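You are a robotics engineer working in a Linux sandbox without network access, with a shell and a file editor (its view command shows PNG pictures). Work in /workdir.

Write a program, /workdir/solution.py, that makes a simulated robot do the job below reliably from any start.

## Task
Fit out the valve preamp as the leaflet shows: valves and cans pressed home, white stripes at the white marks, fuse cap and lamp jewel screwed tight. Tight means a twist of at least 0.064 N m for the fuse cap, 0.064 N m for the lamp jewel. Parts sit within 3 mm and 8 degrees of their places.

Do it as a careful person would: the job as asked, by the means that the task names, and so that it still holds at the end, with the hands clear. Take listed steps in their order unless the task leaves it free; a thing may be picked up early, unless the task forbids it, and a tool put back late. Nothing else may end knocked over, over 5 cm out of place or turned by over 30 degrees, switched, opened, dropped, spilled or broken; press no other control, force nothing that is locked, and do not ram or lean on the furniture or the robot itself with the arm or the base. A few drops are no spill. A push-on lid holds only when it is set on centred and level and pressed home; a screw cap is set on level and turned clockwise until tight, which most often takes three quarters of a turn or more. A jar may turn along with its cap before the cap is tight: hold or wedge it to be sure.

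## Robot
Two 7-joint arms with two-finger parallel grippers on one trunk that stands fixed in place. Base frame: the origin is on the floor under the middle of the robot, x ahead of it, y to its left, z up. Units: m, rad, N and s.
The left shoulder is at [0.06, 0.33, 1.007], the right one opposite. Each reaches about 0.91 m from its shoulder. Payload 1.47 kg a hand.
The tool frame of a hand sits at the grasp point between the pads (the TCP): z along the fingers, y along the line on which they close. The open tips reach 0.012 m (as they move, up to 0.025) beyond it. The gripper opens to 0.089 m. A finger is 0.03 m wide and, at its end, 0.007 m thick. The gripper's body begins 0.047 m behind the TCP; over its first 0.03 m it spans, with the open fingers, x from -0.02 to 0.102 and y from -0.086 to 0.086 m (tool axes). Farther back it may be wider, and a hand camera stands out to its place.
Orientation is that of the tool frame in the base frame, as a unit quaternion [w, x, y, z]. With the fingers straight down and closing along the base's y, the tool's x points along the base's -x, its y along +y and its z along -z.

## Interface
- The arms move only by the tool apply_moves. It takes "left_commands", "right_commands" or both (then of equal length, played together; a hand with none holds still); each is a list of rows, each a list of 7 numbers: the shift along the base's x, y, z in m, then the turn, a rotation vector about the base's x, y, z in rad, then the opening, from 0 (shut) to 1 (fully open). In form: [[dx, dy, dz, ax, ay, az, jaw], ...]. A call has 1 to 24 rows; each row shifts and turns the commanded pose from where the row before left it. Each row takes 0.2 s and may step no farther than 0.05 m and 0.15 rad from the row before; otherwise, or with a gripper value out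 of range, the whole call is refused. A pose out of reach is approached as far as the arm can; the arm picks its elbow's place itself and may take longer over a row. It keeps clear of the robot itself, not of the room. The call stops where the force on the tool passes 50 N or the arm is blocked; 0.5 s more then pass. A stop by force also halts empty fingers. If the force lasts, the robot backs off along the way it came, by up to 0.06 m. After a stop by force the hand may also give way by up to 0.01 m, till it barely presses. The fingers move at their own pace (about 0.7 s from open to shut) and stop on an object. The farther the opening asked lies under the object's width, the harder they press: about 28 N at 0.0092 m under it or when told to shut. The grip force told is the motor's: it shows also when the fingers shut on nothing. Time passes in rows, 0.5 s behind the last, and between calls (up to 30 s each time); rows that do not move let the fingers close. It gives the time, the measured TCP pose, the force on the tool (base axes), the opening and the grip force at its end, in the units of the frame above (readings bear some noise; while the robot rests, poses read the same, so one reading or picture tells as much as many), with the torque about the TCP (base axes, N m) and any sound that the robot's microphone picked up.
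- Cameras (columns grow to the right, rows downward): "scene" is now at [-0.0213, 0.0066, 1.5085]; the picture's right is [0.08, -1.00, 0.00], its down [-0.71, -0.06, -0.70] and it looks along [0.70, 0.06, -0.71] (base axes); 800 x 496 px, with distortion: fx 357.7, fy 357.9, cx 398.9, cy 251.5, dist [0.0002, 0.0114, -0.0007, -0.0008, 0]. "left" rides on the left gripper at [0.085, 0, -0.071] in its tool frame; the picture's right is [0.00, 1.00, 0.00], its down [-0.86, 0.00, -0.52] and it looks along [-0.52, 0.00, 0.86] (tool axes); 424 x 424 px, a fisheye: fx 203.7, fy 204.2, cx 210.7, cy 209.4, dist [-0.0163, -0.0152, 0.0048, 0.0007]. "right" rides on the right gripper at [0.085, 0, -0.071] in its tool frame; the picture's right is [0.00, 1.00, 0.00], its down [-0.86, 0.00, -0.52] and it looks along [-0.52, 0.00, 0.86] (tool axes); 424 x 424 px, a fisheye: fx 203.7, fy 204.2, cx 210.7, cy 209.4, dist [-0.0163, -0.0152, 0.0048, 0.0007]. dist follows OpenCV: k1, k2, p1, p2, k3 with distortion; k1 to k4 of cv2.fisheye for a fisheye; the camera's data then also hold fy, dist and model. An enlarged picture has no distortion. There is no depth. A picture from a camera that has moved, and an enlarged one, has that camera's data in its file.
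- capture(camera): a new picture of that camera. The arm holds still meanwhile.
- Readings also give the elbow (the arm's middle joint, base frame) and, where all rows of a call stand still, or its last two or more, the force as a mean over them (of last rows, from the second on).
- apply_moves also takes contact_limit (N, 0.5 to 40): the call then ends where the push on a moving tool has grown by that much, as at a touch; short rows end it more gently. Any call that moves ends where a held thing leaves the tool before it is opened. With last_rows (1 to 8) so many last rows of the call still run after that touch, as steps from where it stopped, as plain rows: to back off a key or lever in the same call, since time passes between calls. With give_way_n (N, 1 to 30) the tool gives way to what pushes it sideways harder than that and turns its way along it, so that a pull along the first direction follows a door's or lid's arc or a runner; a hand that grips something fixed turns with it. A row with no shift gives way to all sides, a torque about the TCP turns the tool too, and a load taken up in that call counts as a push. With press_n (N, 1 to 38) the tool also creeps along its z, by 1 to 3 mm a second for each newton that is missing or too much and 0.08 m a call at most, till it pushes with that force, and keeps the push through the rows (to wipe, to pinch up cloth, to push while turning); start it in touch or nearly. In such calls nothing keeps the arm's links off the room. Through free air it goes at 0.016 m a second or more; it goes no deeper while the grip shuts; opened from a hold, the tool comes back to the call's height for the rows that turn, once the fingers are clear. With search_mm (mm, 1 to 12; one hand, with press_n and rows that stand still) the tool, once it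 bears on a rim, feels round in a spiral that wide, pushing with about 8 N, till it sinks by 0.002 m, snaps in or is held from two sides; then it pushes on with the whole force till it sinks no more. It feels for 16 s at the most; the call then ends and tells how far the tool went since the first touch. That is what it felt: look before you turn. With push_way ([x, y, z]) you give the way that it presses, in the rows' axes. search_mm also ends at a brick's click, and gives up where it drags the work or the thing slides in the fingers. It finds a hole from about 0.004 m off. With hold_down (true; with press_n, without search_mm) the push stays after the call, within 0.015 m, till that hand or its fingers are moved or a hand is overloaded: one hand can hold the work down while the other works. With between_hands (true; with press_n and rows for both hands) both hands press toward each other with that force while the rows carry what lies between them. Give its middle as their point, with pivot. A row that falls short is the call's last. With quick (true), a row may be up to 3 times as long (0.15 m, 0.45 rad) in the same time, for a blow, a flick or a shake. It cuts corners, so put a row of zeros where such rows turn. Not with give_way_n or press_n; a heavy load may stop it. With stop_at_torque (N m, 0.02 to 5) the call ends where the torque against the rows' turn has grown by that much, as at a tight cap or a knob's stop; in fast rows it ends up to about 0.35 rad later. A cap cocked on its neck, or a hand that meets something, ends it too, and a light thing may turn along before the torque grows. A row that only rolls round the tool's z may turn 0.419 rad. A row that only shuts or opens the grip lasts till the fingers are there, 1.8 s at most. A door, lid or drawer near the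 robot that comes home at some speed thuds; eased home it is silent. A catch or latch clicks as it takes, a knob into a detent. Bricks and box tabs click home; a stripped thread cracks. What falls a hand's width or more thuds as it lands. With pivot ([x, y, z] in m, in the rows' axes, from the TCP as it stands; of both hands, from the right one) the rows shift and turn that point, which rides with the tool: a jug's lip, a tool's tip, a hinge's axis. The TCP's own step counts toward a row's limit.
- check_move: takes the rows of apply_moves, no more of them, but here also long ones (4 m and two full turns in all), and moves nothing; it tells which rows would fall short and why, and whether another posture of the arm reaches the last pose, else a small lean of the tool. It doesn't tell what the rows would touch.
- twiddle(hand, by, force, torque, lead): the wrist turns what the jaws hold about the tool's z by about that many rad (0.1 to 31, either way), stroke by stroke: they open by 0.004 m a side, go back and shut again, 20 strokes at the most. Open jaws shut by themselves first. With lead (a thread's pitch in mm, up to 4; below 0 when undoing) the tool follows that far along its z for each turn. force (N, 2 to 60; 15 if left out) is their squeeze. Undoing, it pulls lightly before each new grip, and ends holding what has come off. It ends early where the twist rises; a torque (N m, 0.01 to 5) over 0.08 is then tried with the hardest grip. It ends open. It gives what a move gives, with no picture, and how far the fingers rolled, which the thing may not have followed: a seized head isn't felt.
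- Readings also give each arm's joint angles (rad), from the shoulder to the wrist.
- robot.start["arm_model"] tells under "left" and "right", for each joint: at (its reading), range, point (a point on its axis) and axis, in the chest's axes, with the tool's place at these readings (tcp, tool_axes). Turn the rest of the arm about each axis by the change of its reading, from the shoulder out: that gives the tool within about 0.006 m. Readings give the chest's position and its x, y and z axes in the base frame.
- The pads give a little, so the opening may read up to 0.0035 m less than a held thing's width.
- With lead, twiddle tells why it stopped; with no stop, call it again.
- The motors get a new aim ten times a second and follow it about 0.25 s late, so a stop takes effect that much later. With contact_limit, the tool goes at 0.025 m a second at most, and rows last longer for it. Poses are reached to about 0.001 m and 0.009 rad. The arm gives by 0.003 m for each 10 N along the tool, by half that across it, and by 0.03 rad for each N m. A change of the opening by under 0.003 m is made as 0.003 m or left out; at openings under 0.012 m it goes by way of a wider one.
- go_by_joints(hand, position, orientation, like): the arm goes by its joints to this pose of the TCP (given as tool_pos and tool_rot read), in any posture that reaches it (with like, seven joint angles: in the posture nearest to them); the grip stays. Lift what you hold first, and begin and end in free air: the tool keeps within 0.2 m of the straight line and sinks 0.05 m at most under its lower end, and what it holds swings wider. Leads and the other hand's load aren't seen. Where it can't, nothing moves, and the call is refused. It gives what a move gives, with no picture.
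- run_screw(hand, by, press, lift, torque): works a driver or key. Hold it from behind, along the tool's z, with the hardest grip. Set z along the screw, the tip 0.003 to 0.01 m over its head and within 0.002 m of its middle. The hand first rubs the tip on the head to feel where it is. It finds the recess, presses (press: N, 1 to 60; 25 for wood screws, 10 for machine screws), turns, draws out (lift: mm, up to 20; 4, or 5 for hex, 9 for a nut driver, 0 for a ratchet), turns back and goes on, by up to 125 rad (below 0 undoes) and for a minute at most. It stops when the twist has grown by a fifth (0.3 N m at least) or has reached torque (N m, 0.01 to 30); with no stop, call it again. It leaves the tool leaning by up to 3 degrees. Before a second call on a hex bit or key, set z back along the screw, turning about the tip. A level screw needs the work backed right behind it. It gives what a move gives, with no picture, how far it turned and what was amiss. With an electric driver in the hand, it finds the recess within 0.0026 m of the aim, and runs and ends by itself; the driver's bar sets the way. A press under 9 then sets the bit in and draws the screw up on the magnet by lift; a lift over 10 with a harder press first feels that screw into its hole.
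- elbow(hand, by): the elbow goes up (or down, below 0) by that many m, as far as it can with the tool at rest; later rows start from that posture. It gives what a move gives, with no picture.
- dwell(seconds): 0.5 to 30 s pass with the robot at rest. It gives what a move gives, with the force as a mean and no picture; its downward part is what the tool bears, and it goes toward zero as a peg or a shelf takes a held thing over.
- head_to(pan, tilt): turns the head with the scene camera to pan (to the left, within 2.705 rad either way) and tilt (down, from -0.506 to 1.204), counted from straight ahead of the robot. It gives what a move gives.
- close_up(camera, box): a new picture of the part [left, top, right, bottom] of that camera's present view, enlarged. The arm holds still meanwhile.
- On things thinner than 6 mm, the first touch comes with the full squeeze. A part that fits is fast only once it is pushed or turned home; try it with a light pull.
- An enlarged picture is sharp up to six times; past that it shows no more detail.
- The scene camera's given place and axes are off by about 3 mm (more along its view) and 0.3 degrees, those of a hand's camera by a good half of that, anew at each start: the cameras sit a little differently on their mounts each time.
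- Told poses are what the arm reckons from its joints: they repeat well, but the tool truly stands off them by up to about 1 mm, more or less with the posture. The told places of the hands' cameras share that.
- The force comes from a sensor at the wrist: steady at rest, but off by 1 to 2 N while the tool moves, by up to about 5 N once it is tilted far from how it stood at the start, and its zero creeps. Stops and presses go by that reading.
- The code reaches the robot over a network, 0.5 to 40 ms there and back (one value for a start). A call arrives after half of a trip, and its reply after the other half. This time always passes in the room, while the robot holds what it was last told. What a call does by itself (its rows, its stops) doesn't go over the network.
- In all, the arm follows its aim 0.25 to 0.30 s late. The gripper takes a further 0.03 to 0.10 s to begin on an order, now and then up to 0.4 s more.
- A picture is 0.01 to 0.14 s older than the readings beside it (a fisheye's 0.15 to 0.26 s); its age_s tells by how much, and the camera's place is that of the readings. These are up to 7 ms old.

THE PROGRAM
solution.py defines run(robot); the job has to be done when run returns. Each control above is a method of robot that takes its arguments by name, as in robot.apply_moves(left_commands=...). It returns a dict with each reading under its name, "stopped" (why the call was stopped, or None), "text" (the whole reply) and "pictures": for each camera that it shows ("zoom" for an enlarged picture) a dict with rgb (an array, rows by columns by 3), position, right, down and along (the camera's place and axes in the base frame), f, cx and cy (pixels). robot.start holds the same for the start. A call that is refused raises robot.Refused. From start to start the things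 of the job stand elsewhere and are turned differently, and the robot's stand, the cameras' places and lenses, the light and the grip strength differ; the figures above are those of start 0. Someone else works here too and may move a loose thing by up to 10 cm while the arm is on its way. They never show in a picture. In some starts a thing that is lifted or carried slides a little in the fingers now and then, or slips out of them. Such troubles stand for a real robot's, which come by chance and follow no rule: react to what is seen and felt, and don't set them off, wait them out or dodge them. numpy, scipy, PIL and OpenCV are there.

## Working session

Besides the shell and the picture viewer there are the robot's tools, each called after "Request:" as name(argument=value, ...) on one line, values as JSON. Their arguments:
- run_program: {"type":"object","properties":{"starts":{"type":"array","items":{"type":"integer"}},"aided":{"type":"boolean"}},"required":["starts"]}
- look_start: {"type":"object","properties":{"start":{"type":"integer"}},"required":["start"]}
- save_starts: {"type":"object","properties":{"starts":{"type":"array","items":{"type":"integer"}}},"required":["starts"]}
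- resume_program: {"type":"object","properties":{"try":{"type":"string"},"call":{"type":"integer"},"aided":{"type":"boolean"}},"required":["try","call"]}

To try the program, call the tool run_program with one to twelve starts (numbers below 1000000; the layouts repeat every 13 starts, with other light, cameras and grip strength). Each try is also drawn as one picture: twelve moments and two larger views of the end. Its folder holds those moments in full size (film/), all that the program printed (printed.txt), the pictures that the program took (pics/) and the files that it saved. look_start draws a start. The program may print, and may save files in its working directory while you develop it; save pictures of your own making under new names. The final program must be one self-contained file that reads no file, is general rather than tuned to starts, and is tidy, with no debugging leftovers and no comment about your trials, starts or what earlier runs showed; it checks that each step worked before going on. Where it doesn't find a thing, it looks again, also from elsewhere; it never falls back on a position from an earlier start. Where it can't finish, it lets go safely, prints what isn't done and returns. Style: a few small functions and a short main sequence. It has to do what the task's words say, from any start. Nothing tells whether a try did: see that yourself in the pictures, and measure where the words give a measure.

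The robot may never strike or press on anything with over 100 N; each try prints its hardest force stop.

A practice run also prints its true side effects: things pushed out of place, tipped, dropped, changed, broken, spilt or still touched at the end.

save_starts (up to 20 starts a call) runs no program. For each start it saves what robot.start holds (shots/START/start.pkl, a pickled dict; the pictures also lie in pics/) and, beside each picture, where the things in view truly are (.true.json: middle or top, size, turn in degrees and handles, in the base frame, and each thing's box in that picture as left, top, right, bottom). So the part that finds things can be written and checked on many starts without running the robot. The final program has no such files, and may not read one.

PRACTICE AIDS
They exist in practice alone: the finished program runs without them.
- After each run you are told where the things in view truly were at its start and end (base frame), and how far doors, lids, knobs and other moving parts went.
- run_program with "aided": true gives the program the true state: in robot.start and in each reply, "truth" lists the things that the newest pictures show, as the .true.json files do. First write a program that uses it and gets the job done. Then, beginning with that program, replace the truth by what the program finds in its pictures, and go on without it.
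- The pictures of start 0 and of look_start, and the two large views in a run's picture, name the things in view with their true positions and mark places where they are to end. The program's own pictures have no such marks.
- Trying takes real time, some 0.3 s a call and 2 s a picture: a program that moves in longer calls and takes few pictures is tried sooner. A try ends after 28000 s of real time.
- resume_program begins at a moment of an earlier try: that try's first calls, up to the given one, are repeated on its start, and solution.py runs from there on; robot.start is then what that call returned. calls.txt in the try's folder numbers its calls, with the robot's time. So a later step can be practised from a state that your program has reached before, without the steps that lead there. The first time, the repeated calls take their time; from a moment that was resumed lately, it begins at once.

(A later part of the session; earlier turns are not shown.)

```bash
cd /workdir; ls; wc -l src/*.py dev/*.py; cat dev/mk.sh; cat src/a_base.py
```

```text
dev
pics
runs
shots
solution.py
src
start0
tmp
   242 src/a_base.py
   255 src/b_find.py
    97 src/b_see.py
   120 src/c_plan.py
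   310 src/d_job.py
    21 dev/an.py
    35 dev/cal.py
   103 dev/debug.py
    28 dev/ds.py
    16 dev/e1.py
    24 dev/e2.py
    19 dev/e3.py
    13 dev/e4.py
    26 dev/e5.py
    20 dev/e6.py
    18 dev/e7.py
     9 dev/e8.py
    11 dev/e9.py
    18 dev/env.py
    15 dev/f1.py
    11 dev/fp.py
    15 dev/g1.py
    22 dev/inject.py
     8 dev/lay.py
   110 dev/lib0.py
    40 dev/mc.py
    13 dev/mont.py
    38 dev/plan2.py
    31 dev/plan_test.py
    39 dev/prof.py
    28 dev/prof2.py
    19 dev/s1.py
    11 dev/s2.py
    20 dev/s3.py
    31 dev/s4.py
    22 dev/s5.py
     5 dev/s6.py
    28 dev/s7.py
   126 dev/see_truth.py
    21 dev/sh.py
     1 dev/st1.py
    23 dev/tl.py
    13 dev/tot.py
    34 dev/travel_test.py
     9 dev/view.py
    41 dev/x_screw.py
  2159 total
#!/bin/bash
cd /workdir; cat src/a_base.py src/b_see.py src/b_find.py src/c_plan.py src/d_job.py > tmp/final.py; cat tmp/final.py dev/debug.py $@ > solution.py; python3 -c "import solution"; date
"""Fits out the valve preamp: valves, shield cans, fuse, lamp jewel and fuse cap."""
from dataclasses import dataclass

import cv2
import numpy as np
from scipy import ndimage
from scipy.optimize import least_squares, minimize
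from scipy.spatial.transform import Rotation

UP = np.array([0.0, 0.0, 1.0])
TABLE, HOLDER_TOP, DECK = 0.740, 0.760, 0.796
WALL_Y = 0.50
FULL_OPENING = 0.0889
THREAD = 6 * np.pi  # the turn that the threads take
STIFF, TIGHT = 0.15, 0.10  # the twist that ends a stroke, and the twist that a tight part must have borne
PAD_MIDDLE, PAD_CORNER = (0.0, 0.0, 0.003), (-0.013, 0.0, 0.023)


class Trouble(Exception):
    """A step did not work."""


@dataclass(frozen=True)
class Kind:
    """A kind of round part. Outlines are (radius, height) in mm; heights count from the foot of the part."""
    profile: tuple      # its shape, from the foot up
    rings: tuple        # the circles that show on its top
    marks: tuple        # the circles of its seat, over the deck
    pad: tuple          # the point of the tool that takes the part's axis ...
    hold: float         # ... this far over the foot
    rim: float          # the height of the foot where it meets its seat
    home: float         # and where it is home
    sure: float = 0.23  # the match with a picture from which it counts as seen


OCTAL_SOCKET = ((17.9, 14), (16.2, 15), (4, 15))
FUSE_HOLDER = ((11, 10.5), (6.6, 20), (4.5, 20))
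SMALL_ARCS = ((10.6, 9), (9.3, 18.5), (10.6, 43))  # circles on a small valve, of which only the near side shows
RECTIFIER = Kind(((16.5, 14), (16, 33), (15, 74.5), (11.3, 82.5), (4, 86.5)),
                 ((11.3, 82.5), (14.9, 75.5)), OCTAL_SOCKET, PAD_MIDDLE, 0.058, 0.811, 0.797)
OUTPUT = Kind(((16.5, 14), (16.5, 33), (22.1, 61.5), (20.2, 73), (14.6, 95), (11.3, 102.5), (4, 106.5)),
              ((11.3, 102.5), (14.4, 95.5)), OCTAL_SOCKET, PAD_MIDDLE, 0.067, 0.811, 0.797)
SMALL = Kind(((10.4, 7.5), (10.7, 46.5), (1.6, 58)), ((1.6, 58),),
             ((12.4, 8), (10.7, 9), (1.5, 9)), PAD_MIDDLE, 0.039, 0.805, 0.798)
CAN = Kind(((15, 0), (15, 62.5), (13.6, 64)), ((13.5, 64), (6.9, 64)),
           (), PAD_MIDDLE, 0.047, 0.856, 0.796, 0.3)
FUSE = Kind(((3.1, 15), (3.1, 31.5), (2.6, 32)), ((2.7, 32),), FUSE_HOLDER, PAD_CORNER, 0.020, 0.816, 0.796, 0.45)
JEWEL = Kind(((10, 0), (10.5, 17.5), (4, 25)), ((10.6, 17.5), (9.1, 18)),
             ((10.1, 3, 6), (6.2, 7)), PAD_CORNER, 0.0065, 0.817, 0.799, 0.42)
CAP = Kind(((10.9, 0), (10.9, 25), (10, 27)), ((10, 27),), FUSE_HOLDER, PAD_CORNER, 0.0065, 0.828, 0.806, 0.3)


@dataclass(eq=False)
class Part:
    name: str
    kind: Kind
    seat: tuple         # its place on the preamp
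    slot: tuple = None  # its hole in the holder, with the height of its foot there
    paint: str = None   # the colour by which a loose part is found
    foot: np.ndarray = None
    slid: np.ndarray = 0  # by how much it is off its place in the fingers, in the tool's axes
    fitted: bool = False

    width = property(lambda self: max(radius for radius, z in self.kind.profile[2 * self.keyed:]) / 500)
    height = property(lambda self: self.kind.profile[-1][1] / 1000)
    pad = property(lambda self: np.add(self.kind.pad, self.slid))
    keyed = property(lambda self: self.kind in (RECTIFIER, OUTPUT))
    threaded = property(lambda self: self.kind in (JEWEL, CAP))


def kit():
    """The parts in the leaflet's order."""
    v1, v2, v3, lamp, fuse = ((x, -0.034) for x in (-0.120, -0.063, -0.006, 0.055, 0.115))
    return [
        Part('rectifier', RECTIFIER, (-0.022, 0.041), (0.036, 0.062, 0.746)),
        Part('output valve', OUTPUT, (-0.100, 0.041), (-0.036, 0.062, 0.746)),
        Part('valve V3', SMALL, v3, (0.036, -0.004, 0.753)),
        Part('valve V2', SMALL, v2, (-0.036, -0.064, 0.753)),
        Part('valve V1', SMALL, v1, (-0.036, -0.004, 0.753)),
        Part('red can', CAN, v1, paint='red'),
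        Part('yellow can', CAN, v2, paint='yellow'),
        Part('blue can', CAN, v3, paint='blue'),
        Part('fuse', FUSE, fuse, (0.036, -0.064, 0.745)),
        Part('lamp jewel', JEWEL, lamp, paint='red'),
        Part('fuse cap', CAP, fuse, paint='black'),
    ]


def heading(angle):
    return np.array([np.cos(angle), np.sin(angle), 0.0])


def unit(vector):
    return vector / np.linalg.norm(vector)


def wrap(angle):
    return (angle + np.pi) % (2 * np.pi) - np.pi


def placed(pose, points):
    """Points given in the frame of a thing standing at pose (x, y, yaw), in the base frame."""
    return points @ np.array([heading(pose[2]), heading(pose[2] + np.pi / 2), UP]) + [pose[0], pose[1], 0.0]


def tool_frame(azimuth, tilt):
    """Fingers down, leaning by tilt toward azimuth, with the camera on top."""
    return Rotation.from_euler('ZYX', [azimuth, -tilt, np.pi])


def tcp_at(part, foot, rot):
    return foot + part.kind.hold * UP - rot.apply(part.pad)


# ---------------------------------------------------------------- the arms

class Hand:
    """One arm with its gripper and camera."""

    def __init__(self, robot, side):
        self.robot, self.side, self.reply = robot, side, robot.start
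        self.sign = 1 if side == 'left' else -1
        self.model = {k: np.array(v) for k, v in robot.start['arm_model'][side].items()}
        self.chest = np.array(robot.start['chest position'])
        self.shoulder = self.chest + self.model['point'][0]
        self.jaw, self.free = 1.0, np.zeros(3)
        self.parked = self.steady = False
        self.first_rot, self.mount = self.rot, camera_mount(self)

    pos = property(lambda self: np.array(self.reply[self.side + '_tool_pos']))
    rot = property(lambda self: Rotation.from_quat(np.roll(self.reply[self.side + '_tool_rot'], -1)))
    force = property(lambda self: np.array(self.reply[self.side + '_ft_force']))
    twist = property(lambda self: self.reply[self.side + '_moment'][2])
    azimuth = property(lambda self: self.rot.as_euler('ZYX')[0])
    tilt = property(lambda self: -self.rot.as_euler('ZYX')[1])
    width = property(lambda self: self.reply[self.side + '_width'])

    def rows(self, by=(0, 0, 0), turn=(0, 0, 0), step=0.025, swing=0.14):
        count = int(max(np.linalg.norm(by) / step, np.linalg.norm(turn) / swing)) + 1
        return [[*(np.r_[by, turn] / count).tolist(), self.jaw]] * count

    def jaw_row(self, opening):
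        self.jaw = float(np.clip(opening / FULL_OPENING, 0, 1))
        return self.rows()

    def play(self, rows, **options):
        """Plays rows; tells why they were stopped, if they were."""
        self.parked = self.steady = False
        for i in range(0, len(rows), 24):
            self.reply = self.robot.apply_moves(**{self.side + '_commands': rows[i:i + 24]}, **options)
            if self.reply['stopped']:
                return self.reply['stopped']
        return None

    def shift(self, by, turn=(0, 0, 0), **options):
        return self.play(self.rows(by, turn), **options)

    def go(self, rows, **options):
        """Plays rows that nothing should stop."""
        if self.play(rows, **options):
            raise Trouble(self.reply['stopped'])

    def grip(self, opening):
        self.play(self.jaw_row(opening))

    def rest(self):
        if not self.steady:
            self.reply, self.steady = self.robot.dwell(seconds=0.5), True

    def links(self, joints):
        """The TCP, the tool's axes and the joints' places at these joint angles."""
        m = self.model
        turn, origin, places = np.eye(3), self.chest, []
        turns = Rotation.from_rotvec(m['axis'] * (joints - m['at'])[:, None]).as_matrix()
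        for point, own in zip(m['point'], turns):
            places.append(turn @ point + origin)
            origin, turn = origin + turn @ (point - own @ point), turn @ own
        return turn @ m['tcp'] + origin, turn @ m['tool_axes'].T, np.array(places)

    def posture(self, pos, rot, near=None):
        """Joint angles for a pose: those nearest to near, or else with a straight wrist and the elbow up."""
        def error(joints):
            tcp, axes, places = self.links(joints)
            liking = joints * [0, 0, 0.05, 0, 0.3, 0, 0.02] if near is None else 0.2 * (joints - near)
            outward = np.maximum(0, self.sign * places[3:5, 1] - 0.35) * (20 if self.side == 'left' else 1)
            return np.r_[100 * (tcp - pos), 20 * (axes - rot.as_matrix()).ravel(), liking, outward]

        low, high = self.model['range'].T
        first = [-self.sign * self.bearing(pos), 0.5, 0, 1.7, 0, 0.5, 0] if near is None else near
        return least_squares(error, np.clip(first, low + 0.11, high - 0.11), bounds=(low + 0.1, high - 0.1)).x

    def bearing(self, pos):
        return np.arctan2(pos[1] - self.shoulder[1], pos[0] - self.shoulder[0])

    def spare_reach(self, pos, rot):
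        along = rot.apply(UP)
        arm = pos - 0.247 * along - self.shoulder
        return 0.649 - np.hypot(np.linalg.norm(np.cross(arm, along)) - 0.076, arm @ along)

    def elbow(self, pos, rot):
        """About where the elbow goes while the wrist is straight."""
        line = unit(pos - self.shoulder)
        return self.shoulder + 0.22 * line + 0.26 * unit(np.cross(line, np.cross(line, rot.apply(UP))))

    def stages(self, a, b, depth=0):
        """Splits the way between two (place, turn, joints) till the joints keep the tool near the straight line."""
        between = (a[2] + b[2]) / 2
        stray = self.links(between)[0] - (self.links(a[2])[0] + self.links(b[2])[0]) / 2
        leeway = 0.006 + max(0, min(a[0][2], b[0][2]) - 0.97) / 2
        if stray[2] > -leeway and np.linalg.norm(stray) < 4 * leeway:
            return [b]
        if depth == 4:
            return [(*b[:2], None)]
        pos, rot = (a[0] + b[0]) / 2, Rotation.concatenate([a[1], b[1]]).mean()
        middle = (pos, rot, self.posture(pos, rot, between))
        return self.stages(a, middle, depth + 1) + self.stages(middle, b, depth + 1)

    def travel(self, pos, rot):
        """Goes straight to a pose, by the joints so that the elbow stays off the wall."""
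        joints = np.array(self.reply[self.side + '_joint angles'])
        for at, way, like in self.stages((self.pos, self.rot, joints), (pos, rot, self.posture(pos, rot))):
            if like is None or not self.swing(at, way, like):
                self.shift(at - self.pos, (way * self.rot.inv()).as_rotvec())
            if self.reply['stopped']:
                raise Trouble(self.reply['stopped'])

    def swing(self, pos, rot, like):
        self.parked = self.steady = False
        try:
            self.reply = self.robot.go_by_joints(hand=self.side, position=pos.tolist(), like=like.tolist(),
                                                 orientation=np.roll(rot.as_quat(), 1).tolist())
        except self.robot.Refused:
            return False
        return True

    def park(self):
        """Goes where the arm hides nothing on the table and is in nobody's way."""
        if not self.parked:
            if self.pos[2] < 0.98:
                self.shift([-0.04, 0, 0.99 - self.pos[2]])
            self.travel(np.array([0.36, 0.30 * self.sign, 1.13]), tool_frame(0, 0))
            self.parked = True
```

```bash
cd /workdir; cat src/b_see.py src/b_find.py
```

```text
# ---------------------------------------------------------------- pictures

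def project(picture, points):
    """Where points of the room lie in a picture, as columns and rows."""
    rays = np.asarray(points) - picture['position']
    x, y, z = (rays @ np.asarray(picture[axis]) for axis in ('right', 'down', 'along'))
    if picture.get('model') == 'fisheye':
        side = np.hypot(x, y) + 1e-9
        angle = np.arctan2(side, z)
        z = side / (angle * np.polyval([*picture['dist'][::-1], 1], angle ** 2))
    return np.stack([picture['cx'] + picture['f'] * x / z,
                     picture['cy'] + picture.get('fy', picture['f']) * y / z], axis=-1) - 0.5


def sample(picture, image, points):
    """The values of an image that lies over the picture, at a table of points of the room."""
    return cv2.remap(image, project(picture, points).astype(np.float32), None, cv2.INTER_LINEAR)


def edges(picture):
    """Each pixel's edge, as a vector no longer than 1 at twice the angle of its slope."""
    if 'edges' not in picture:
        light = cv2.GaussianBlur(np.sqrt(picture['rgb'] + np.float32(8)), (0, 0), 1.0)
        twice = ((cv2.Sobel(light, -1, 1, 0) + 1j * cv2.Sobel(light, -1, 0, 1)) ** 2).sum(-1)
        size = np.sqrt(abs(twice)) + 1e-6
        twice /= size * (size + 4)
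        picture['edges'] = np.dstack([twice.real, twice.imag]).astype(np.float32)
    return picture['edges']


def strokes(corners, count=1):
    """A path through corners as short strokes, each given by its two ends."""
    points = np.linspace(corners[:-1], corners[1:], count + 1)
    return np.stack([points[:-1], points[1:]], axis=2).reshape(-1, 2, 3)


def circle(radius, centre, count=48):
    angles = np.linspace(0, 2 * np.pi, count + 1)
    return np.column_stack([np.cos(angles), np.sin(angles), 0 * angles]) * radius + centre


def match(picture, drawing, shifts=np.zeros((1, 3))):
    """How well the picture's edges run along the strokes of a drawing, for each of its shifts."""
    way = np.diff(project(picture, drawing), axis=1)[:, 0] @ [1, 1j]
    twice = -(way / (abs(way) + 1e-9)) ** 2
    seen = sample(picture, edges(picture), drawing.mean(1) + shifts[:, None])
    return (seen[..., 0] * twice.real + seen[..., 1] * twice.imag).mean(1)


def square(reach, step):
    line = np.arange(-reach, reach + step / 2, step)
    return np.array([(x, y, 0) for x in line for y in line])


def locate(picture, draw, guess, reach, thirds=(0.0,)):
    """Fits draw(pose) to the picture, with x and y within reach of the guess and the third value off by thirds.

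    Gives the pose and how well it matches.
    """
    pixel = np.linalg.norm(draw(guess).mean((0, 1)) - picture['position']) / picture['f']
    shifts = square(reach, max(1.5 * pixel, reach / 50))
    scores = np.array([match(picture, draw(guess + third * UP), shifts) for third in thirds])
    third, shift = np.unravel_index(scores.argmax(), scores.shape)
    guess = guess + thirds[third] * UP + shifts[shift]
    steps = np.diag([pixel, pixel, np.ptp(thirds) / len(thirds)])[:min(3, len(thirds) + 1)]
    found = minimize(lambda by: -match(picture, draw(guess + by @ steps))[0], np.zeros(len(steps)),
                     method='Nelder-Mead',
                     options={'initial_simplex': np.eye(len(steps) + 1, len(steps)), 'xatol': 0.03, 'fatol': 1})
    return guess + found.x @ steps, -found.fun


def outline(picture, points, count=64):
    """The strokes along which the picture shows the rim of a convex thing with these points."""
    pixels = project(picture, points)
    hull = cv2.convexHull(pixels.astype(np.float32), returnPoints=False)[:, 0]
    hull = np.r_[hull, hull[0]]
    along = np.r_[0, np.cumsum(np.linalg.norm(np.diff(pixels[hull], axis=0), axis=1))]
    even = np.linspace(0, along[-1], count + 1)
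    return strokes(np.column_stack([np.interp(even, along, values) for values in points[hull].T]))


def close_up(robot, camera, *box):
    return robot.close_up(camera=camera, box=[int(round(edge)) for edge in box])['pictures']['zoom']


def photo(hand, point, size):
    """An enlarged picture from the hand's camera, about size wide at point."""
    hand.rest()
    first, position = hand.robot.start['pictures'][hand.side], hand.pos + hand.rot.apply(hand.mount)
    turn = hand.rot * hand.first_rot.inv()
    camera = dict(first, position=position, **{axis: turn.apply(first[axis]) for axis in ('right', 'down', 'along')})
    half = min(first['f'] * np.arctan2(size / 2, np.linalg.norm(point - position)), 150)
    column, row = np.clip(project(camera, point), half, len(first['rgb']) - half)
    picture = close_up(hand.robot, hand.side, column - half, row - half, column + half, row + half)
    return dict(picture, position=position)


# ---------------------------------------------------------------- finding things

CELL = 0.002
GRID = np.stack(np.meshgrid(np.arange(0.36, 1.12, CELL), np.arange(-0.50, 0.56, CELL), [0.0], indexing='ij'), -1)[:, :, 0]
WORK_AREA = (abs(GRID[..., 0] - 0.71) < 0.24) & (abs(GRID[..., 1] - 0.06) < 0.42)
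PREAMP = ((-0.150, -0.074, TABLE), (0.150, 0.0855, DECK))
KNOBS = ((0.040, -0.090, TABLE), (0.135, -0.074, 0.789))
TRANSFORMER = ((0.048, 0.003, DECK), (0.137, 0.077, 0.862))
LEAFLET = ((-0.250, 0.130, TABLE), (0.250, 0.250, 1.02))
HOLDER = ((-0.060, -0.088, TABLE), (0.060, 0.088, HOLDER_TOP))
PAINTS = {'green': (158, 22, 0.18), 'wood': (29, 11, 0.33), 'red': (0, 14, 0.55), 'yellow': (48, 12, 0.58),
          'blue': (218, 17, 0.55), 'any': (0, 181, 0.24)}  # hue, its spread, least saturation


def corners(box):
    return np.array([(x[0], y[1], z[2]) for z in box for x, y in zip([*box, *box[::-1]], sorted(box * 2))])


def lathe(circles, foot):
    return np.vstack([circle(radius / 1000, foot + z / 1000 * UP) for radius, z in circles])


def rings(circles, foot=0.0):
    """Strokes along level circles; one with a third number has so many corners."""
    return np.vstack([strokes(circle(radius / 1000, z / 1000 * UP, *sides), 48 // max(sides, default=48))
                      for radius, z, *sides in circles]) + foot


def painted(picture, paint):
    """Where a picture of the table shows a paint. The bare table counts as white."""
    if 'hsv' not in picture:
        rgb = cv2.GaussianBlur(picture['rgb'].astype(np.float32), (0, 0), 0.8)
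        seen = sample(picture, rgb, GRID + TABLE * UP)[WORK_AREA & (GRID[..., 0] < 0.72)]
        picture['hsv'] = cv2.cvtColor(rgb / np.median(seen[seen.min(1) > 0], axis=0), cv2.COLOR_RGB2HSV)
    hue, saturation, light = picture['hsv'].transpose(2, 0, 1)
    if paint == 'black':
        return np.float32((light < 0.42) & (saturation < 0.35))
    middle, spread, least = PAINTS[paint]
    return np.float32((abs((hue - middle + 180) % 360 - 180) < spread) & (saturation > least) & (light > 0.15))


def find_box(picture, paint, box, level, details=np.zeros((0, 2, 3))):
    """The pose of a painted box whose front is toward the robot, or None."""
    plan = sample(picture, painted(picture, paint), GRID[::2, ::2] + level * UP)
    near, best = square(0.2, 2 * CELL), (0.4, None)
    for yaw in np.radians(range(-160, -19, 3)):
        local = placed((0, 0, -yaw), near)[:, :2]
        beyond = np.maximum(box[0][:2] - local, local - box[1][:2]).max(1).reshape(101, 101)
        inside, round_it = beyond < 0, abs(beyond - 0.012) < 0.01
        scores = cv2.filter2D(plan, -1, inside / inside.sum() - round_it / round_it.sum()) * WORK_AREA[::2, ::2]
        if scores.max() > best[0]:
            best = scores.max(), GRID[::2, ::2].reshape(-1, 3)[scores.argmax()] + yaw * UP
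    return None if best[1] is None else fit_box(picture, box, best[1], details)


def fit_box(picture, box, guess, details):
    top = np.vstack([strokes(corners(box)[[4, 5, 6, 7, 4]], 24), details])
    pose, score = locate(picture, lambda at: np.vstack([placed(at, top), outline(picture, placed(at, corners(box)))]),
                         guess, 0.016, np.radians(np.linspace(-5, 5, 11)))
    return pose if score > 0.2 else None


def fit_part(picture, kind, guess, reach):
    """The foot of a part that stands within reach of guess, or None."""
    drawing = np.vstack([outline(picture, lathe(kind.profile, guess)) - guess, rings(kind.rings)])
    foot, score = locate(picture, lambda at: drawing + at, guess, reach)
    return foot if score > kind.sure else None


def fit_seat(picture, kind, guess, yaw):
    """The middle of an empty seat that lies near guess, or None."""
    drawing = placed((0, 0, yaw + np.pi / 2), rings(kind.marks))
    seat, score = locate(picture, lambda at: drawing + at, guess, 0.01)
    return seat if score > 0.33 else None


def find_part(picture, part, taken):
    """The foot of a loose part, found by its paint where the picture is not taken by known things; or None."""
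    feet = GRID[WORK_AREA & (sample(picture, taken, GRID + TABLE * UP) == 0)] + TABLE * UP
    ends, radius = ((0.020, 0.023), 0.008) if part.kind is JEWEL else ((0, part.height), part.width / 2)
    low, high = (project(picture, feet + z * UP) @ [[1], [1j]] for z in ends)
    size = radius * picture['f'] / ((feet - picture['position']) @ picture['along'])[:, None]
    around = np.exp(1j * np.linspace(0, 2 * np.pi, 20, endpoint=False))

    def share(along, out):
        at = low + (high - low) * along + size * np.exp(1j * np.angle(high - low)) * out
        return ndimage.map_coordinates(painted(picture, part.paint), [at.imag, at.real], order=1).mean(1)

    scores = share(np.linspace(0, 1, 20), 0.6 * around ** 7) - share(np.clip(0.5 + around.real, 0, 1), 1.5 * around)
    return fit_part(picture, part.kind, feet[scores.argmax()], 0.01) if scores.max() > 0.45 else None


def cover(picture, taken, points):
    """Marks the part of the picture that a convex thing with these points takes."""
    hull = cv2.convexHull(np.rint(project(picture, points)).astype(np.int32))
    cv2.fillConvexPoly(taken, hull, 1)
    cv2.polylines(taken, [hull], True, 1, 7)


def strangers(picture, taken):
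    """The greatest height that coloured things, other than the known ones, can have on each cell of the table."""
    strange = cv2.morphologyEx(painted(picture, 'any') * (1 - taken), cv2.MORPH_OPEN, np.ones((5, 5)))
    solid, tops = GRID[..., 0] > 0.48, np.zeros(GRID.shape[:2])
    for z in np.arange(TABLE + 0.002, 0.88, 0.004):
        solid &= sample(picture, strange, GRID + z * UP) > 0.5
        tops[solid] = z + 0.004
    return ndimage.grey_opening(tops, 9)


def find_stripe(picture, foot):
    """The way that the white stripe on an octal valve's base faces, or None."""
    toward = np.arctan2(*(picture['position'] - foot)[1::-1])
    angles = toward + np.radians(np.arange(-90, 91))
    band = np.array([[foot + 0.017 * heading(a) + z * UP for a in angles] for z in np.linspace(0.017, 0.028, 9)])
    light = np.log(np.median(sample(picture, picture['rgb'].min(2).astype(np.float32), band), axis=0) + 10)
    mean = ndimage.uniform_filter1d(light, 11)
    ridge = (mean - np.maximum(np.roll(mean, 14), np.roll(mean, -14)))[20:-20]
    peak = ridge.argmax()
    if ridge.max() < 0.5:
        return None
    near = slice(peak + 8, peak + 33)
    return np.average(angles[near], weights=light[near] > light[near].max() - ridge.max() / 2)


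class Bench:
    """The two hands, and where the things of the job stand."""

    def __init__(self, robot):
        self.robot, self.parts = robot, kit()
        self.hands = Hand(robot, 'left'), Hand(robot, 'right')
        self.scene_offset = np.zeros(3)
        self.amp = self.holder = self.others = None

    def park(self):
        for hand in self.hands:
            hand.park()

    def views(self):
        """Pictures of the table: from the head, and then from the hands at several places."""
        self.park()
        box = project(self.robot.start['pictures']['scene'], corners(((0.47, -0.36, TABLE), (0.95, 0.48, 0.86))))
        picture = close_up(self.robot, 'scene', *box.min(0), *box.max(0))
        yield dict(picture, position=picture['position'] + self.scene_offset)
        for hand, x, y in zip(self.hands[::-1] * 2, (0.5, 0.5, 0.62, 0.62), (-0.05, 0.1, -0.2, 0.25)):
            hand.travel(np.array([x, y, 1.05]), tool_frame(0, np.radians(30)))
            yield photo(hand, np.array([x + 0.15, y, TABLE]), 0.55)
            hand.park()

    def survey(self):
        """Finds everything anew, in as many views as it takes."""
        self.amp = self.holder = self.others = None
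        for part in self.parts:
            part.foot = None
        for picture in self.views():
            if self.amp is None:
                self.amp = find_box(picture, 'green', PREAMP, DECK, self.seats())
            if self.holder is None:
                self.holder = find_box(picture, 'wood', HOLDER, HOLDER_TOP - 0.01)
            if self.amp is not None and self.holder is not None and self.find_parts(picture):
                return
        if self.amp is None or self.holder is None:
            raise Trouble('the preamp or the valve holder is not to be seen')

    def seats(self):
        """The strokes of the preamp's empty seats."""
        return np.vstack([rings(part.kind.marks[:2], [*part.seat, DECK])[::3] for part in self.parts
                          if not part.fitted and part.kind is not CAN])

    def boxes(self):
        return [placed(self.amp, corners(box)) for box in (PREAMP, KNOBS, TRANSFORMER)] + [
            placed(self.holder, corners(HOLDER))]

    def find_parts(self, picture):
        """Tells whether all parts have a known place now."""
        taken = np.zeros(picture['rgb'].shape[:2], np.float32)
        for box in self.boxes():
            cover(picture, taken, box)
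        for part in sorted(self.parts, key=lambda part: bool(part.paint) and not part.fitted):
            if part.fitted:
                part.foot = self.home(part)
            elif part.foot is None:
                part.foot = placed(self.holder, part.slot) if part.slot else find_part(picture, part, taken)
            if part.foot is not None:
                cover(picture, taken, lathe(part.kind.profile, part.foot))
        if self.others is None:
            self.others = strangers(picture, taken)
        return all(part.foot is not None for part in self.parts)

    def home(self, part):
        return placed(self.amp, [*part.seat, part.kind.home])

    def align(self):
        """Brings the head's camera into line with the left hand's, by a look at the preamp from both."""
        self.survey()
        hand, middle = self.hands[0], np.r_[self.amp[:2], DECK]
        hand.travel(middle + [-0.1, 0.02, 0.19], tool_frame(hand.bearing(middle), np.radians(35)))
        near = fit_box(photo(hand, middle, 0.36), PREAMP, self.amp, self.seats())
        if near is not None:
            self.scene_offset = (near - self.amp) * [1, 1, 0]


def spot(hand, part, reach):
    """Measures with the hand's camera where a part stands. Gives the picture."""
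    picture = photo(hand, part.foot + UP * part.height / 2, 0.04 + 0.7 * part.height + 2 * reach)
    foot = fit_part(picture, part.kind, part.foot, reach)
    if foot is None:
        raise Trouble('it is not where it should be')
    part.foot = foot
    return picture


def spot_seat(bench, hand, part):
    """Measures the part's seat with the hand's camera, and corrects the preamp's place by it, if it is seen."""
    if part.kind is CAN:
        guess = placed(bench.amp, [*part.seat, SMALL.home])
        seat = fit_part(photo(hand, guess + 0.04 * UP, 0.08), SMALL, guess, 0.01)
    else:
        guess = placed(bench.amp, [*part.seat, DECK])
        seat = fit_seat(photo(hand, guess + 0.012 * UP, 0.07), part.kind, guess, bench.amp[2])
    if seat is not None:
        bench.amp = bench.amp + seat - guess
    return seat is not None


def spot_held(hand, part):
    """How the held part has slid in the fingers: its shift ahead and up, and its backward lean; or None."""
    grip, foot = hand.pos + hand.rot.apply(part.pad), -part.kind.hold * UP
    picture, top = photo(hand, grip + foot + part.height * UP, 0.05), rings(part.kind.rings, foot)
    if part.kind.pad == PAD_CORNER:
        at, score = locate(picture, lambda at: top + at, grip, 0.01)
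        return ((at - grip) @ heading(hand.azimuth), 0, 0) if score > part.kind.sure else None
    if part.kind is SMALL:
        arcs = rings(SMALL_ARCS, foot)
        top = np.vstack([top, arcs[arcs[:, 0, 0] > 0.0025]])
    plane = np.array([heading(hand.azimuth), UP, heading(hand.azimuth - np.pi / 2)])
    picture.update({axis: plane @ picture[axis] for axis in ('right', 'down', 'along')},
                   position=plane @ (picture['position'] - grip))
    body, top = lathe(part.kind.profile, foot)[:, [0, 2, 1]], top[..., [0, 2, 1]]
    pose, score = locate(picture, lambda at: np.vstack([outline(picture, placed(at, body), 48), placed(at, top)]),
                         np.zeros(3), 0.012, np.radians(np.linspace(-16, 16, 25)))
    return pose if score > part.kind.sure else None


def camera_mount(hand):
    """Where the hand's camera truly sits, in the tool's axes, as the open fingers in its first picture show."""
    mount, half = np.array([0.085, 0.0, -0.0707]), FULL_OPENING / 2
    pad = strokes(np.array([[0.0127, 0, 0.0102], [-0.0135, 0, 0.0102], [-0.0135, 0, -0.016]]), 12)
    back = strokes(np.array([[0.0147, 0.0088, -0.018], [0.0147, 0.0068, 0.0107], [0.0147, 0.002, 0.0107]]), 8)
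    finger = np.vstack([pad, back]) + [0, half, 0]
    drawing = np.vstack([finger, finger * [1, -1, 1]]) @ hand.rot.as_matrix().T
    picture = dict(hand.robot.start['pictures'][hand.side], position=hand.rot.apply(mount))
    shift, score = locate(picture, lambda at: drawing + at, np.zeros(3), 0.006, np.linspace(-0.008, 0.008, 9))
    return mount - hand.rot.inv().apply(shift) if score > 0.55 else mount
```

```bash
cd /workdir; cat src/c_plan.py src/d_job.py
```

```text
# ---------------------------------------------------------------- room to work

PLAY = 0.012  # by how much the open pads are wider than the part
LEVELS = np.arange(TABLE, 0.93, 0.003)


def cells(points):
    index = np.rint((np.asarray(points) - GRID[0, 0])[..., :2] / CELL).astype(int)
    return np.clip(index, 0, np.array(GRID.shape[:2]) - 1)


def skyline(bench, without):
    """The height of what stands on each cell of the table."""
    tops = np.where(GRID[..., 1] > WALL_Y, 2.0, bench.others)
    solids = [box - 0.004 * UP for box in bench.boxes()] + [placed(bench.amp, corners(LEAFLET))]
    solids += [circle(part.width / 2, part.foot + (part.height + 0.004) * UP) for part in bench.parts
               if part is not without and part.foot is not None and not (part.fitted and part.seat == without.seat)]
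    for points in solids:
        ground = cv2.convexHull(cells(points)[:, ::-1].astype(np.int32))
        tops = np.maximum(tops, cv2.fillConvexPoly(np.zeros(tops.shape, np.uint8), ground, 1) * points[:, 2].max())
    return tops


def gripper_points(opening):
    """Points on the outside of the fingers, their links, the gripper's body and the camera."""
    half, knuckle = opening / 2, 0.05 + 0.4 * opening

    def slab(depth, *outline):
        line = np.vstack([np.linspace(a, b, 7) for a, b in zip(outline, outline[1:])])
        return [(x, side * y, z) for x in np.linspace(-depth, depth, 5) for y, z in line for side in (-1, 1)]

    camera = [(x, y, z) for x in (0.04, 0.07, 0.102) for y in (-0.02, 0, 0.02) for z in (-0.05, -0.09)]
    return np.array(slab(0.015, (half, 0.025), (half + 0.007, 0.025), (half + 0.013, -0.015))
                    + slab(0.009, (half + 0.018, -0.015), (knuckle, -0.037), (knuckle, -0.06))
                    + slab(0.020, (0, -0.047), (0.05, -0.047))
                    + slab(0.040, (0, -0.085), (0.05, -0.085), (0.05, -0.2)) + camera)


class Room:
    """Tells how far the gripper stays from everything but one part."""

    def __init__(self, bench, part):
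        self.part, self.tops = part, skyline(bench, part)
        self.gaps = np.array([cv2.distanceTransform((self.tops < z).astype(np.uint8), cv2.DIST_L2, 5)
                              for z in LEVELS]) * CELL
        self.points = gripper_points(part.width + PLAY)

    def margins(self, hand, foot, rot):
        """The clearance and the spare reach with the hand on the part at foot."""
        tcp = tcp_at(self.part, foot, rot)
        points = rot.apply(self.points) + tcp
        level = np.clip(np.searchsorted(LEVELS, points[:, 2]) - 1, 0, len(LEVELS) - 1)
        wrist = tcp - 0.247 * rot.apply(UP)
        wall = WALL_Y - max(wrist[1] + 0.12, hand.elbow(tcp, rot)[1] + 0.135)
        gap = min(self.gaps[(level, *cells(points).T)].min(), wall)
        lift = max(self.part.kind.rim + 0.01 - foot[2], 0.03)
        return gap, min(hand.spare_reach(tcp + z * UP, rot) for z in (0, lift))

    def risks(self, hand, foot, tilt):
        """Azimuths, and for each a risk that is 1 where the gripper touches or the arm is at full stretch."""
        azimuths = hand.bearing(foot) + np.radians(np.arange(-100, 101, 5))
        gap, reach = np.array([self.margins(hand, foot, tool_frame(a, tilt)) for a in azimuths]).T
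        return azimuths, np.exp(-gap / 0.0025) + np.exp(-reach / 0.008)

    def best(self, hand, foot, tilt):
        """The cost and the azimuth of the best way to come at foot."""
        azimuths, risks = self.risks(hand, foot, tilt)
        costs = np.where(risks < 1, risks, np.inf) + 0.08 * (azimuths - hand.bearing(foot)) ** 2
        return costs.min(), azimuths[costs.argmin()]

    def sweep(self, hand, foot, tilt, most):
        """The ends of a range of azimuths at foot that is safe, and as wide as can be up to most."""
        azimuths, risks = self.risks(hand, foot, tilt)
        costs = risks + 0.02 * (azimuths - hand.bearing(foot)) ** 2
        for steps in range(round(most / np.radians(5)), 1, -1):
            worst = np.lib.stride_tricks.sliding_window_view(costs, steps + 1).max(1)
            if worst.min() < max(0.15, 1.5 * costs.min()):
                break
        return azimuths[worst.argmin()], azimuths[worst.argmin() + steps]

    def over(self, a, b):
        """A height that clears everything near the line from a to b."""
        lane = cv2.line(np.zeros(self.tops.shape, np.uint8), *(tuple(map(int, cells(p)[::-1])) for p in (a, b)),
                        1, int(0.14 / CELL))
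        tops = self.tops[lane > 0]
        return max(tops[tops < 1].max(), DECK) + 0.015

    def clear_spot(self):
        """A place on the near part of the table that is far from everything."""
        near = (abs(GRID[..., 0] - 0.59) < 0.04) & (abs(GRID[..., 1] + 0.04) < 0.16)
        return GRID[near][self.gaps[1][near].argmax()] + TABLE * UP


def choose_grip(room, hands, start, goal, to_screw=False):
    """The cost, the hand, the tilt and the two azimuths of the carry that leaves the most room at both ends."""
    part, options = room.part, []
    usual = 'left' if part.kind in (RECTIFIER, OUTPUT, SMALL) else 'right'
    least, liked, most = (45, 50, 55) if to_screw else (15, 30, 65) if part.kind.pad == PAD_MIDDLE else (20, 30, 50)
    for hand in hands:
        for tilt in np.radians(range(least, most + 1, 5)):
            (first, pick), (second, place) = room.best(hand, start, tilt), room.best(hand, goal, tilt)
            cost = first + second + 0.4 * (tilt - np.radians(liked)) ** 2 + 0.3 * (hand.side != usual)
            options.append((cost, hand, tilt, pick, place))
    return min(options, key=lambda option: option[0])


def plan(bench, room):
    """The grip for a part, and a clear spot if it is so hemmed in that it had better go there first."""
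    part, aside = room.part, None
    cost, *grip = choose_grip(room, bench.hands, part.foot, bench.home(part), part.threaded)
    if part.paint and cost > 0.4:
        clear = room.clear_spot()
        first, *other = choose_grip(room, bench.hands, part.foot, clear)
        if first + choose_grip(room, bench.hands, clear, bench.home(part), part.threaded)[0] + 0.25 < cost:
            cost, grip, aside = first, other, clear
    if np.isinf(cost):
        raise Trouble('there is no room to take it')
    return grip, aside


# ---------------------------------------------------------------- handling

def carry(hand, room, pos, rot, hanging=0.03):
    """Up and across to over pos, with the lowest point that hangs under the TCP clear of everything."""
    level = room.over(hand.pos, pos) + hanging
    if hand.pos[2] < level - 0.002:
        hand.go(hand.rows((level - hand.pos[2]) * UP))
    hand.travel(np.r_[pos[:2], max(level, pos[2])], rot)


def holds(hand, part):
    return hand.jaw == 0 and abs(hand.width + 0.0008 - part.width) < min(0.004, part.width / 3)


def take(hand, room, rot):
    """Comes down on the part, measuring it on the way, and shuts the fingers on it."""
    part = room.part
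    part.slid = 0
    over = (part.height - part.kind.hold + 0.04) * UP
    carry(hand, room, tcp_at(part, part.foot, rot) + over, rot)
    hand.go(hand.rows(tcp_at(part, part.foot, rot) + over - hand.pos))
    spot(hand, part, 0.01)
    hand.go(hand.rows(tcp_at(part, part.foot, rot) + over - 0.005 * UP - hand.pos))
    for _ in range(2):
        if not hand.shift(tcp_at(part, part.foot, rot) - hand.pos, contact_limit=6):
            break
    else:
        raise Trouble('the fingers met something on their way down')
    spot(hand, part, 0.004)
    hand.go(hand.rows(tcp_at(part, part.foot, rot) - hand.pos) + hand.rows() + hand.jaw_row(0))
    if not holds(hand, part):
        raise Trouble('the fingers did not get it')


def let_go(hand, part):
    """Opens and draws back till the fingers are over the part."""
    rise = part.height - part.kind.hold + 0.03
    hand.play(hand.jaw_row(part.width + PLAY) + hand.rows(hand.rot.apply([0, 0, -0.02]) + rise * UP))


def turn_in_place(hand, room, angle):
    """Turns an octal valve where it stands, lifting it a little for each stroke."""
    part = room.part
    tilt = next((t for t in np.radians([0, 15]) if room.best(hand, part.foot, t)[0] < 0.5), np.radians(30))
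    low, high = room.sweep(hand, part.foot, tilt, abs(angle) + 0.2)
    count = int(abs(angle) / (high - low)) + 1
    stroke = angle / count * UP
    take(hand, room, tool_frame((low + high - stroke[2]) / 2, tilt))
    for again in range(count):
        rows = hand.jaw_row(part.width + PLAY) + hand.rows(turn=-stroke) + hand.jaw_row(0) if again else []
        hand.go(rows + hand.rows(0.002 * UP) + hand.rows(turn=stroke) + hand.rows(-0.002 * UP))
    let_go(hand, part)


def face_mark(bench, hand, room, turn):
    """Turns an octal valve till a carry with about this turn brings its stripe to the mark. Gives the true turn."""
    part, mark = room.part, bench.amp[2] - np.pi / 2
    view = np.clip(wrap(mark - turn + np.pi), hand.bearing(part.foot), hand.bearing(part.foot) + 0.7)
    for _ in range(6):
        carry(hand, room, part.foot + 0.14 * UP - 0.15 * heading(view), tool_frame(view, np.radians(35)))
        stripe = find_stripe(spot(hand, part, 0.01), part.foot)
        missing = np.radians(100) if stripe is None else wrap(mark - stripe - turn)
        if abs(missing) < np.radians(5):
            return turn + missing
        turn_in_place(hand, room, missing)
    raise Trouble('its stripe does not come round')


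def pick_up(bench, room, hand, tilt, pick, place):
    """Takes the part by a planned grip. Gives the hand, and its azimuths here and at the goal."""
    part = room.part
    hand.grip(part.width + PLAY)
    if part.keyed:
        place = pick + face_mark(bench, hand, room, place - pick)
    take(hand, room, tool_frame(pick, tilt))
    hand.go(hand.rows(0.02 * UP, step=0.011))
    return hand, pick, place


def hold_over(hand, room, foot, rot):
    """Carries the held part till its foot is at foot, or over it if things are in the way."""
    carry(hand, room, tcp_at(room.part, foot, rot), rot, tcp_at(room.part, np.zeros(3), rot)[2])


def straighten(hand, part):
    """Makes up for a slide of the held part in the fingers. Tells whether it had slid."""
    seen = spot_held(hand, part)
    if seen is None:
        return True
    ahead, up, lean = seen
    if abs(ahead - lean * (part.height - part.kind.hold)) < 0.0015 and abs(up) < 0.004 and abs(lean) < 0.045:
        return False
    part.slid = part.slid + hand.rot.inv().apply(ahead * heading(hand.azimuth) + up * UP)
    hand.go(hand.rows(turn=lean * heading(hand.azimuth + np.pi / 2)))
    return True


def bring(bench, hand, room, azimuth, nudge):
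    """Carries the held part to just over its seat, and ahead of that by nudge, after a look at both."""
    part, rot = room.part, tool_frame(azimuth, hand.tilt)
    rise = (part.kind.rim - part.kind.home) * UP
    for back in 0.045 + 0.06 * max(hand.tilt - 0.6, 0) + np.array([0, 0.025]):
        hold_over(hand, room, bench.home(part) + rise + 0.012 * UP - back * heading(azimuth), rot)
        if spot_seat(bench, hand, part):
            break
    else:
        raise Trouble('its seat is not where it should be')
    for _ in range(3):
        if holds(hand, part) and not straighten(hand, part):
            break
        if part.threaded or not holds(hand, part):
            raise Trouble('it has slid in the fingers')
    lower(hand, tcp_at(part, bench.home(part) + rise + 0.002 * UP + nudge * heading(azimuth), hand.rot))


def lower(hand, pos):
    """Across and then down to pos, noting on the way what the force reads in free air."""
    hand.go(hand.rows((pos - hand.pos) * [1, 1, 0]) + hand.rows((pos[2] + 0.006 - hand.pos[2]) * UP))
    hand.free = hand.force
    hand.go(hand.rows(pos - hand.pos) + hand.rows() * 2)


def press(hand, limit, floor, deep=np.inf):
    """Pushes straight down, giving way sideways, till the force or the floor is reached. Tells of a snap.

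    Higher up than deep, it gives up early on a part that does not sink under the push.
    """
    lead, touch = np.zeros(2), hand.pos[2]
    for _ in range(50):
        push, z, snapped = hand.force - hand.free, hand.pos[2], 'snap' in hand.reply['text']
        touch = z if push[2] < 4 else touch
        if snapped or push[2] > (12 if z > max(deep, touch - 0.001) else limit) or z < floor:
            break
        aside = np.clip(0.00025 * push[:2], -0.0015, 0.0015)
        lead += 0.35 * aside * (push[2] > 3)
        hand.shift(np.r_[aside + lead, -0.002 if push[2] < 4 else -0.003])
    relax(hand)
    return snapped


def relax(hand):
    """Gives way till the hand bears next to nothing."""
    for _ in range(6):
        push = hand.force - hand.free
        if np.linalg.norm(push) < 2.5:
            break
        hand.shift(np.clip(push * [0.00025, 0.00025, 0.0009], -0.016, 0.016))


def is_fast(hand):
    """Tries the held part with a light pull."""
    top = hand.pos[2] + 0.002
    for _ in range(15):
        if (hand.force - hand.free)[2] < -3.5 or hand.pos[2] > top:
            break
        hand.shift(0.001 * UP)
    fast = hand.pos[2] < top
    relax(hand)
    return fast


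def plug(hand, part, home):
    """Presses a valve or a can home."""
    if part.kind is CAN:
        hand.shift((home + 0.005 - hand.pos[2]) * UP, contact_limit=4)
    if not (press(hand, 32, home - 0.006, home + 0.004) or hand.pos[2] < home + 0.002 and is_fast(hand)):
        raise Trouble('it does not go home')


def drop_in(hand, home):
    """Lowers the fuse into its holder, as far as the fingers can follow."""
    press(hand, 4, home + 0.005)
    if hand.pos[2] > home + 0.009:
        raise Trouble('it does not go into its holder')


def wind(hand, part, rows, **options):
    """Plays rows that turn the hand round the part's axis."""
    return hand.play(rows, pivot=hand.rot.apply(part.pad).tolist(), **options)


def regrip(hand, part, azimuth):
    wind(hand, part, hand.jaw_row(part.width + PLAY) + hand.rows(turn=(azimuth - hand.azimuth) * UP) + hand.jaw_row(0))


def is_tight(hand, part, low):
    """Twists on in small steps and opens. The drop of the reading tells what twist the part has borne."""
    idle = hand.twist
    for _ in range(int((hand.azimuth - low) / 0.045)):
        if wind(hand, part, hand.rows(turn=-0.045 * UP)) or hand.twist - idle > STIFF:
            break
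    wound = hand.twist
    hand.grip(part.width + PLAY)
    return wound - hand.twist > TIGHT


def screw_down(hand, part, low, high):
    """Turns the part stroke by stroke. Tells how far it went and whether it is tight."""
    total = 0
    while total < 1.3 * THREAD and holds(hand, part):
        before = hand.azimuth
        rows = hand.rows(-0.002 * UP) + hand.rows(turn=min(low - before, 0) * UP, swing=0.09)
        stopped = wind(hand, part, rows, stop_at_torque=STIFF)
        stroke = max(before - hand.azimuth, 0.02)
        total += stroke
        if not stopped:
            hand.shift(0.002 * UP)
        regrip(hand, part, high)
        if stopped and (stroke < 0.35 or total > 0.9 * THREAD):
            if is_tight(hand, part, low):
                return total, True
            total += high - hand.azimuth
            regrip(hand, part, high)
    return total, False


def screw(bench, hand, room, home):
    """Sets the cap or the jewel on its thread and screws it tight. One that jams is unscrewed again."""
    part = room.part
    hand.shift((home + 0.006 - hand.pos[2]) * UP, contact_limit=3)
    press(hand, 4, home - 0.004)
    if hand.pos[2] > home + 0.009:
        raise Trouble('it does not go onto its thread')
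    low, high = room.sweep(hand, bench.home(part), hand.tilt, np.radians(70))
    total, tight = screw_down(hand, part, low, high)
    if not (tight and total > 0.7 * THREAD):
        for _ in range(int(min(total, THREAD) / (high - low)) + 2):
            regrip(hand, part, low)
            wind(hand, part, hand.rows(turn=(high - low) * UP, swing=0.09))
        raise Trouble('it does not run down its thread and get tight')


def install(bench, hand, room, azimuth, nudge):
    """Takes the held part to its seat and makes it fast there."""
    part = room.part
    bring(bench, hand, room, azimuth, nudge)
    home = tcp_at(part, bench.home(part), hand.rot)[2]
    if part.kind is FUSE:
        drop_in(hand, home)
    elif part.threaded:
        screw(bench, hand, room, home)
    else:
        plug(hand, part, home)


def set_down(hand, room, foot, azimuth):
    """Sets the held part on the table or back into the holder."""
    part = room.part
    hold_over(hand, room, foot, tool_frame(azimuth, hand.tilt))
    straighten(hand, part)
    lower(hand, tcp_at(part, foot + (0.016 if part.slot else 0.008) * UP, hand.rot))
    press(hand, 5, tcp_at(part, foot, hand.rot)[2] - 0.006)
    let_go(hand, part)


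def fit(bench, part):
    """One try at a part, from finding it to having it fast in its place."""
    bench.survey()
    if part.foot is None:
        raise Trouble('it is not to be seen')
    room = Room(bench, part)
    grip, aside = plan(bench, room)
    hand, pick, place = pick_up(bench, room, *grip)
    if aside is not None:
        set_down(hand, room, aside, place)
        raise Trouble('it was hemmed in and has been set aside')
    for nudge in (0,) if part.threaded else (0, 0.0015, -0.0015, 0.003, -0.003):
        try:
            install(bench, hand, room, place, nudge)
            part.fitted = True
            return let_go(hand, part)
        except Trouble as trouble:
            if not holds(hand, part):
                raise
            print(f'{part.name}: {trouble}')
    set_down(hand, room, part.foot, pick)
    raise Trouble('it has been put back')


def withdraw(bench):
    """Opens shut fingers a little and lifts the hands off the work."""
    for hand in bench.hands:
        if not hand.parked:
            hand.rest()
            rows = hand.jaw_row(hand.width + PLAY) if hand.jaw == 0 else []
            hand.play(rows + hand.rows(max(0.97 - hand.pos[2], 0) * UP))


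def insist(bench, step, *arguments):
    """Tries a step till it works, five times at the most. Tells whether it did."""
    for _ in range(5):
        try:
            step(bench, *arguments)
            return True
        except Trouble as trouble:
            print('Trouble:', trouble)
            withdraw(bench)
    return False


def run(robot):
    bench = Bench(robot)
    for hand in bench.hands:
        roll = hand.reply[hand.side + '_joint angles'][6]
        hand.play(hand.rows(turn=-np.sign(roll) * hand.sign * np.pi * UP, swing=0.4))
    done = insist(bench, Bench.align) and all(insist(bench, fit, part) for part in bench.parts)
    insist(bench, Bench.park)
    print('Done.' if done else 'Not done: ' + ', '.join(part.name for part in bench.parts if not part.fitted))
```

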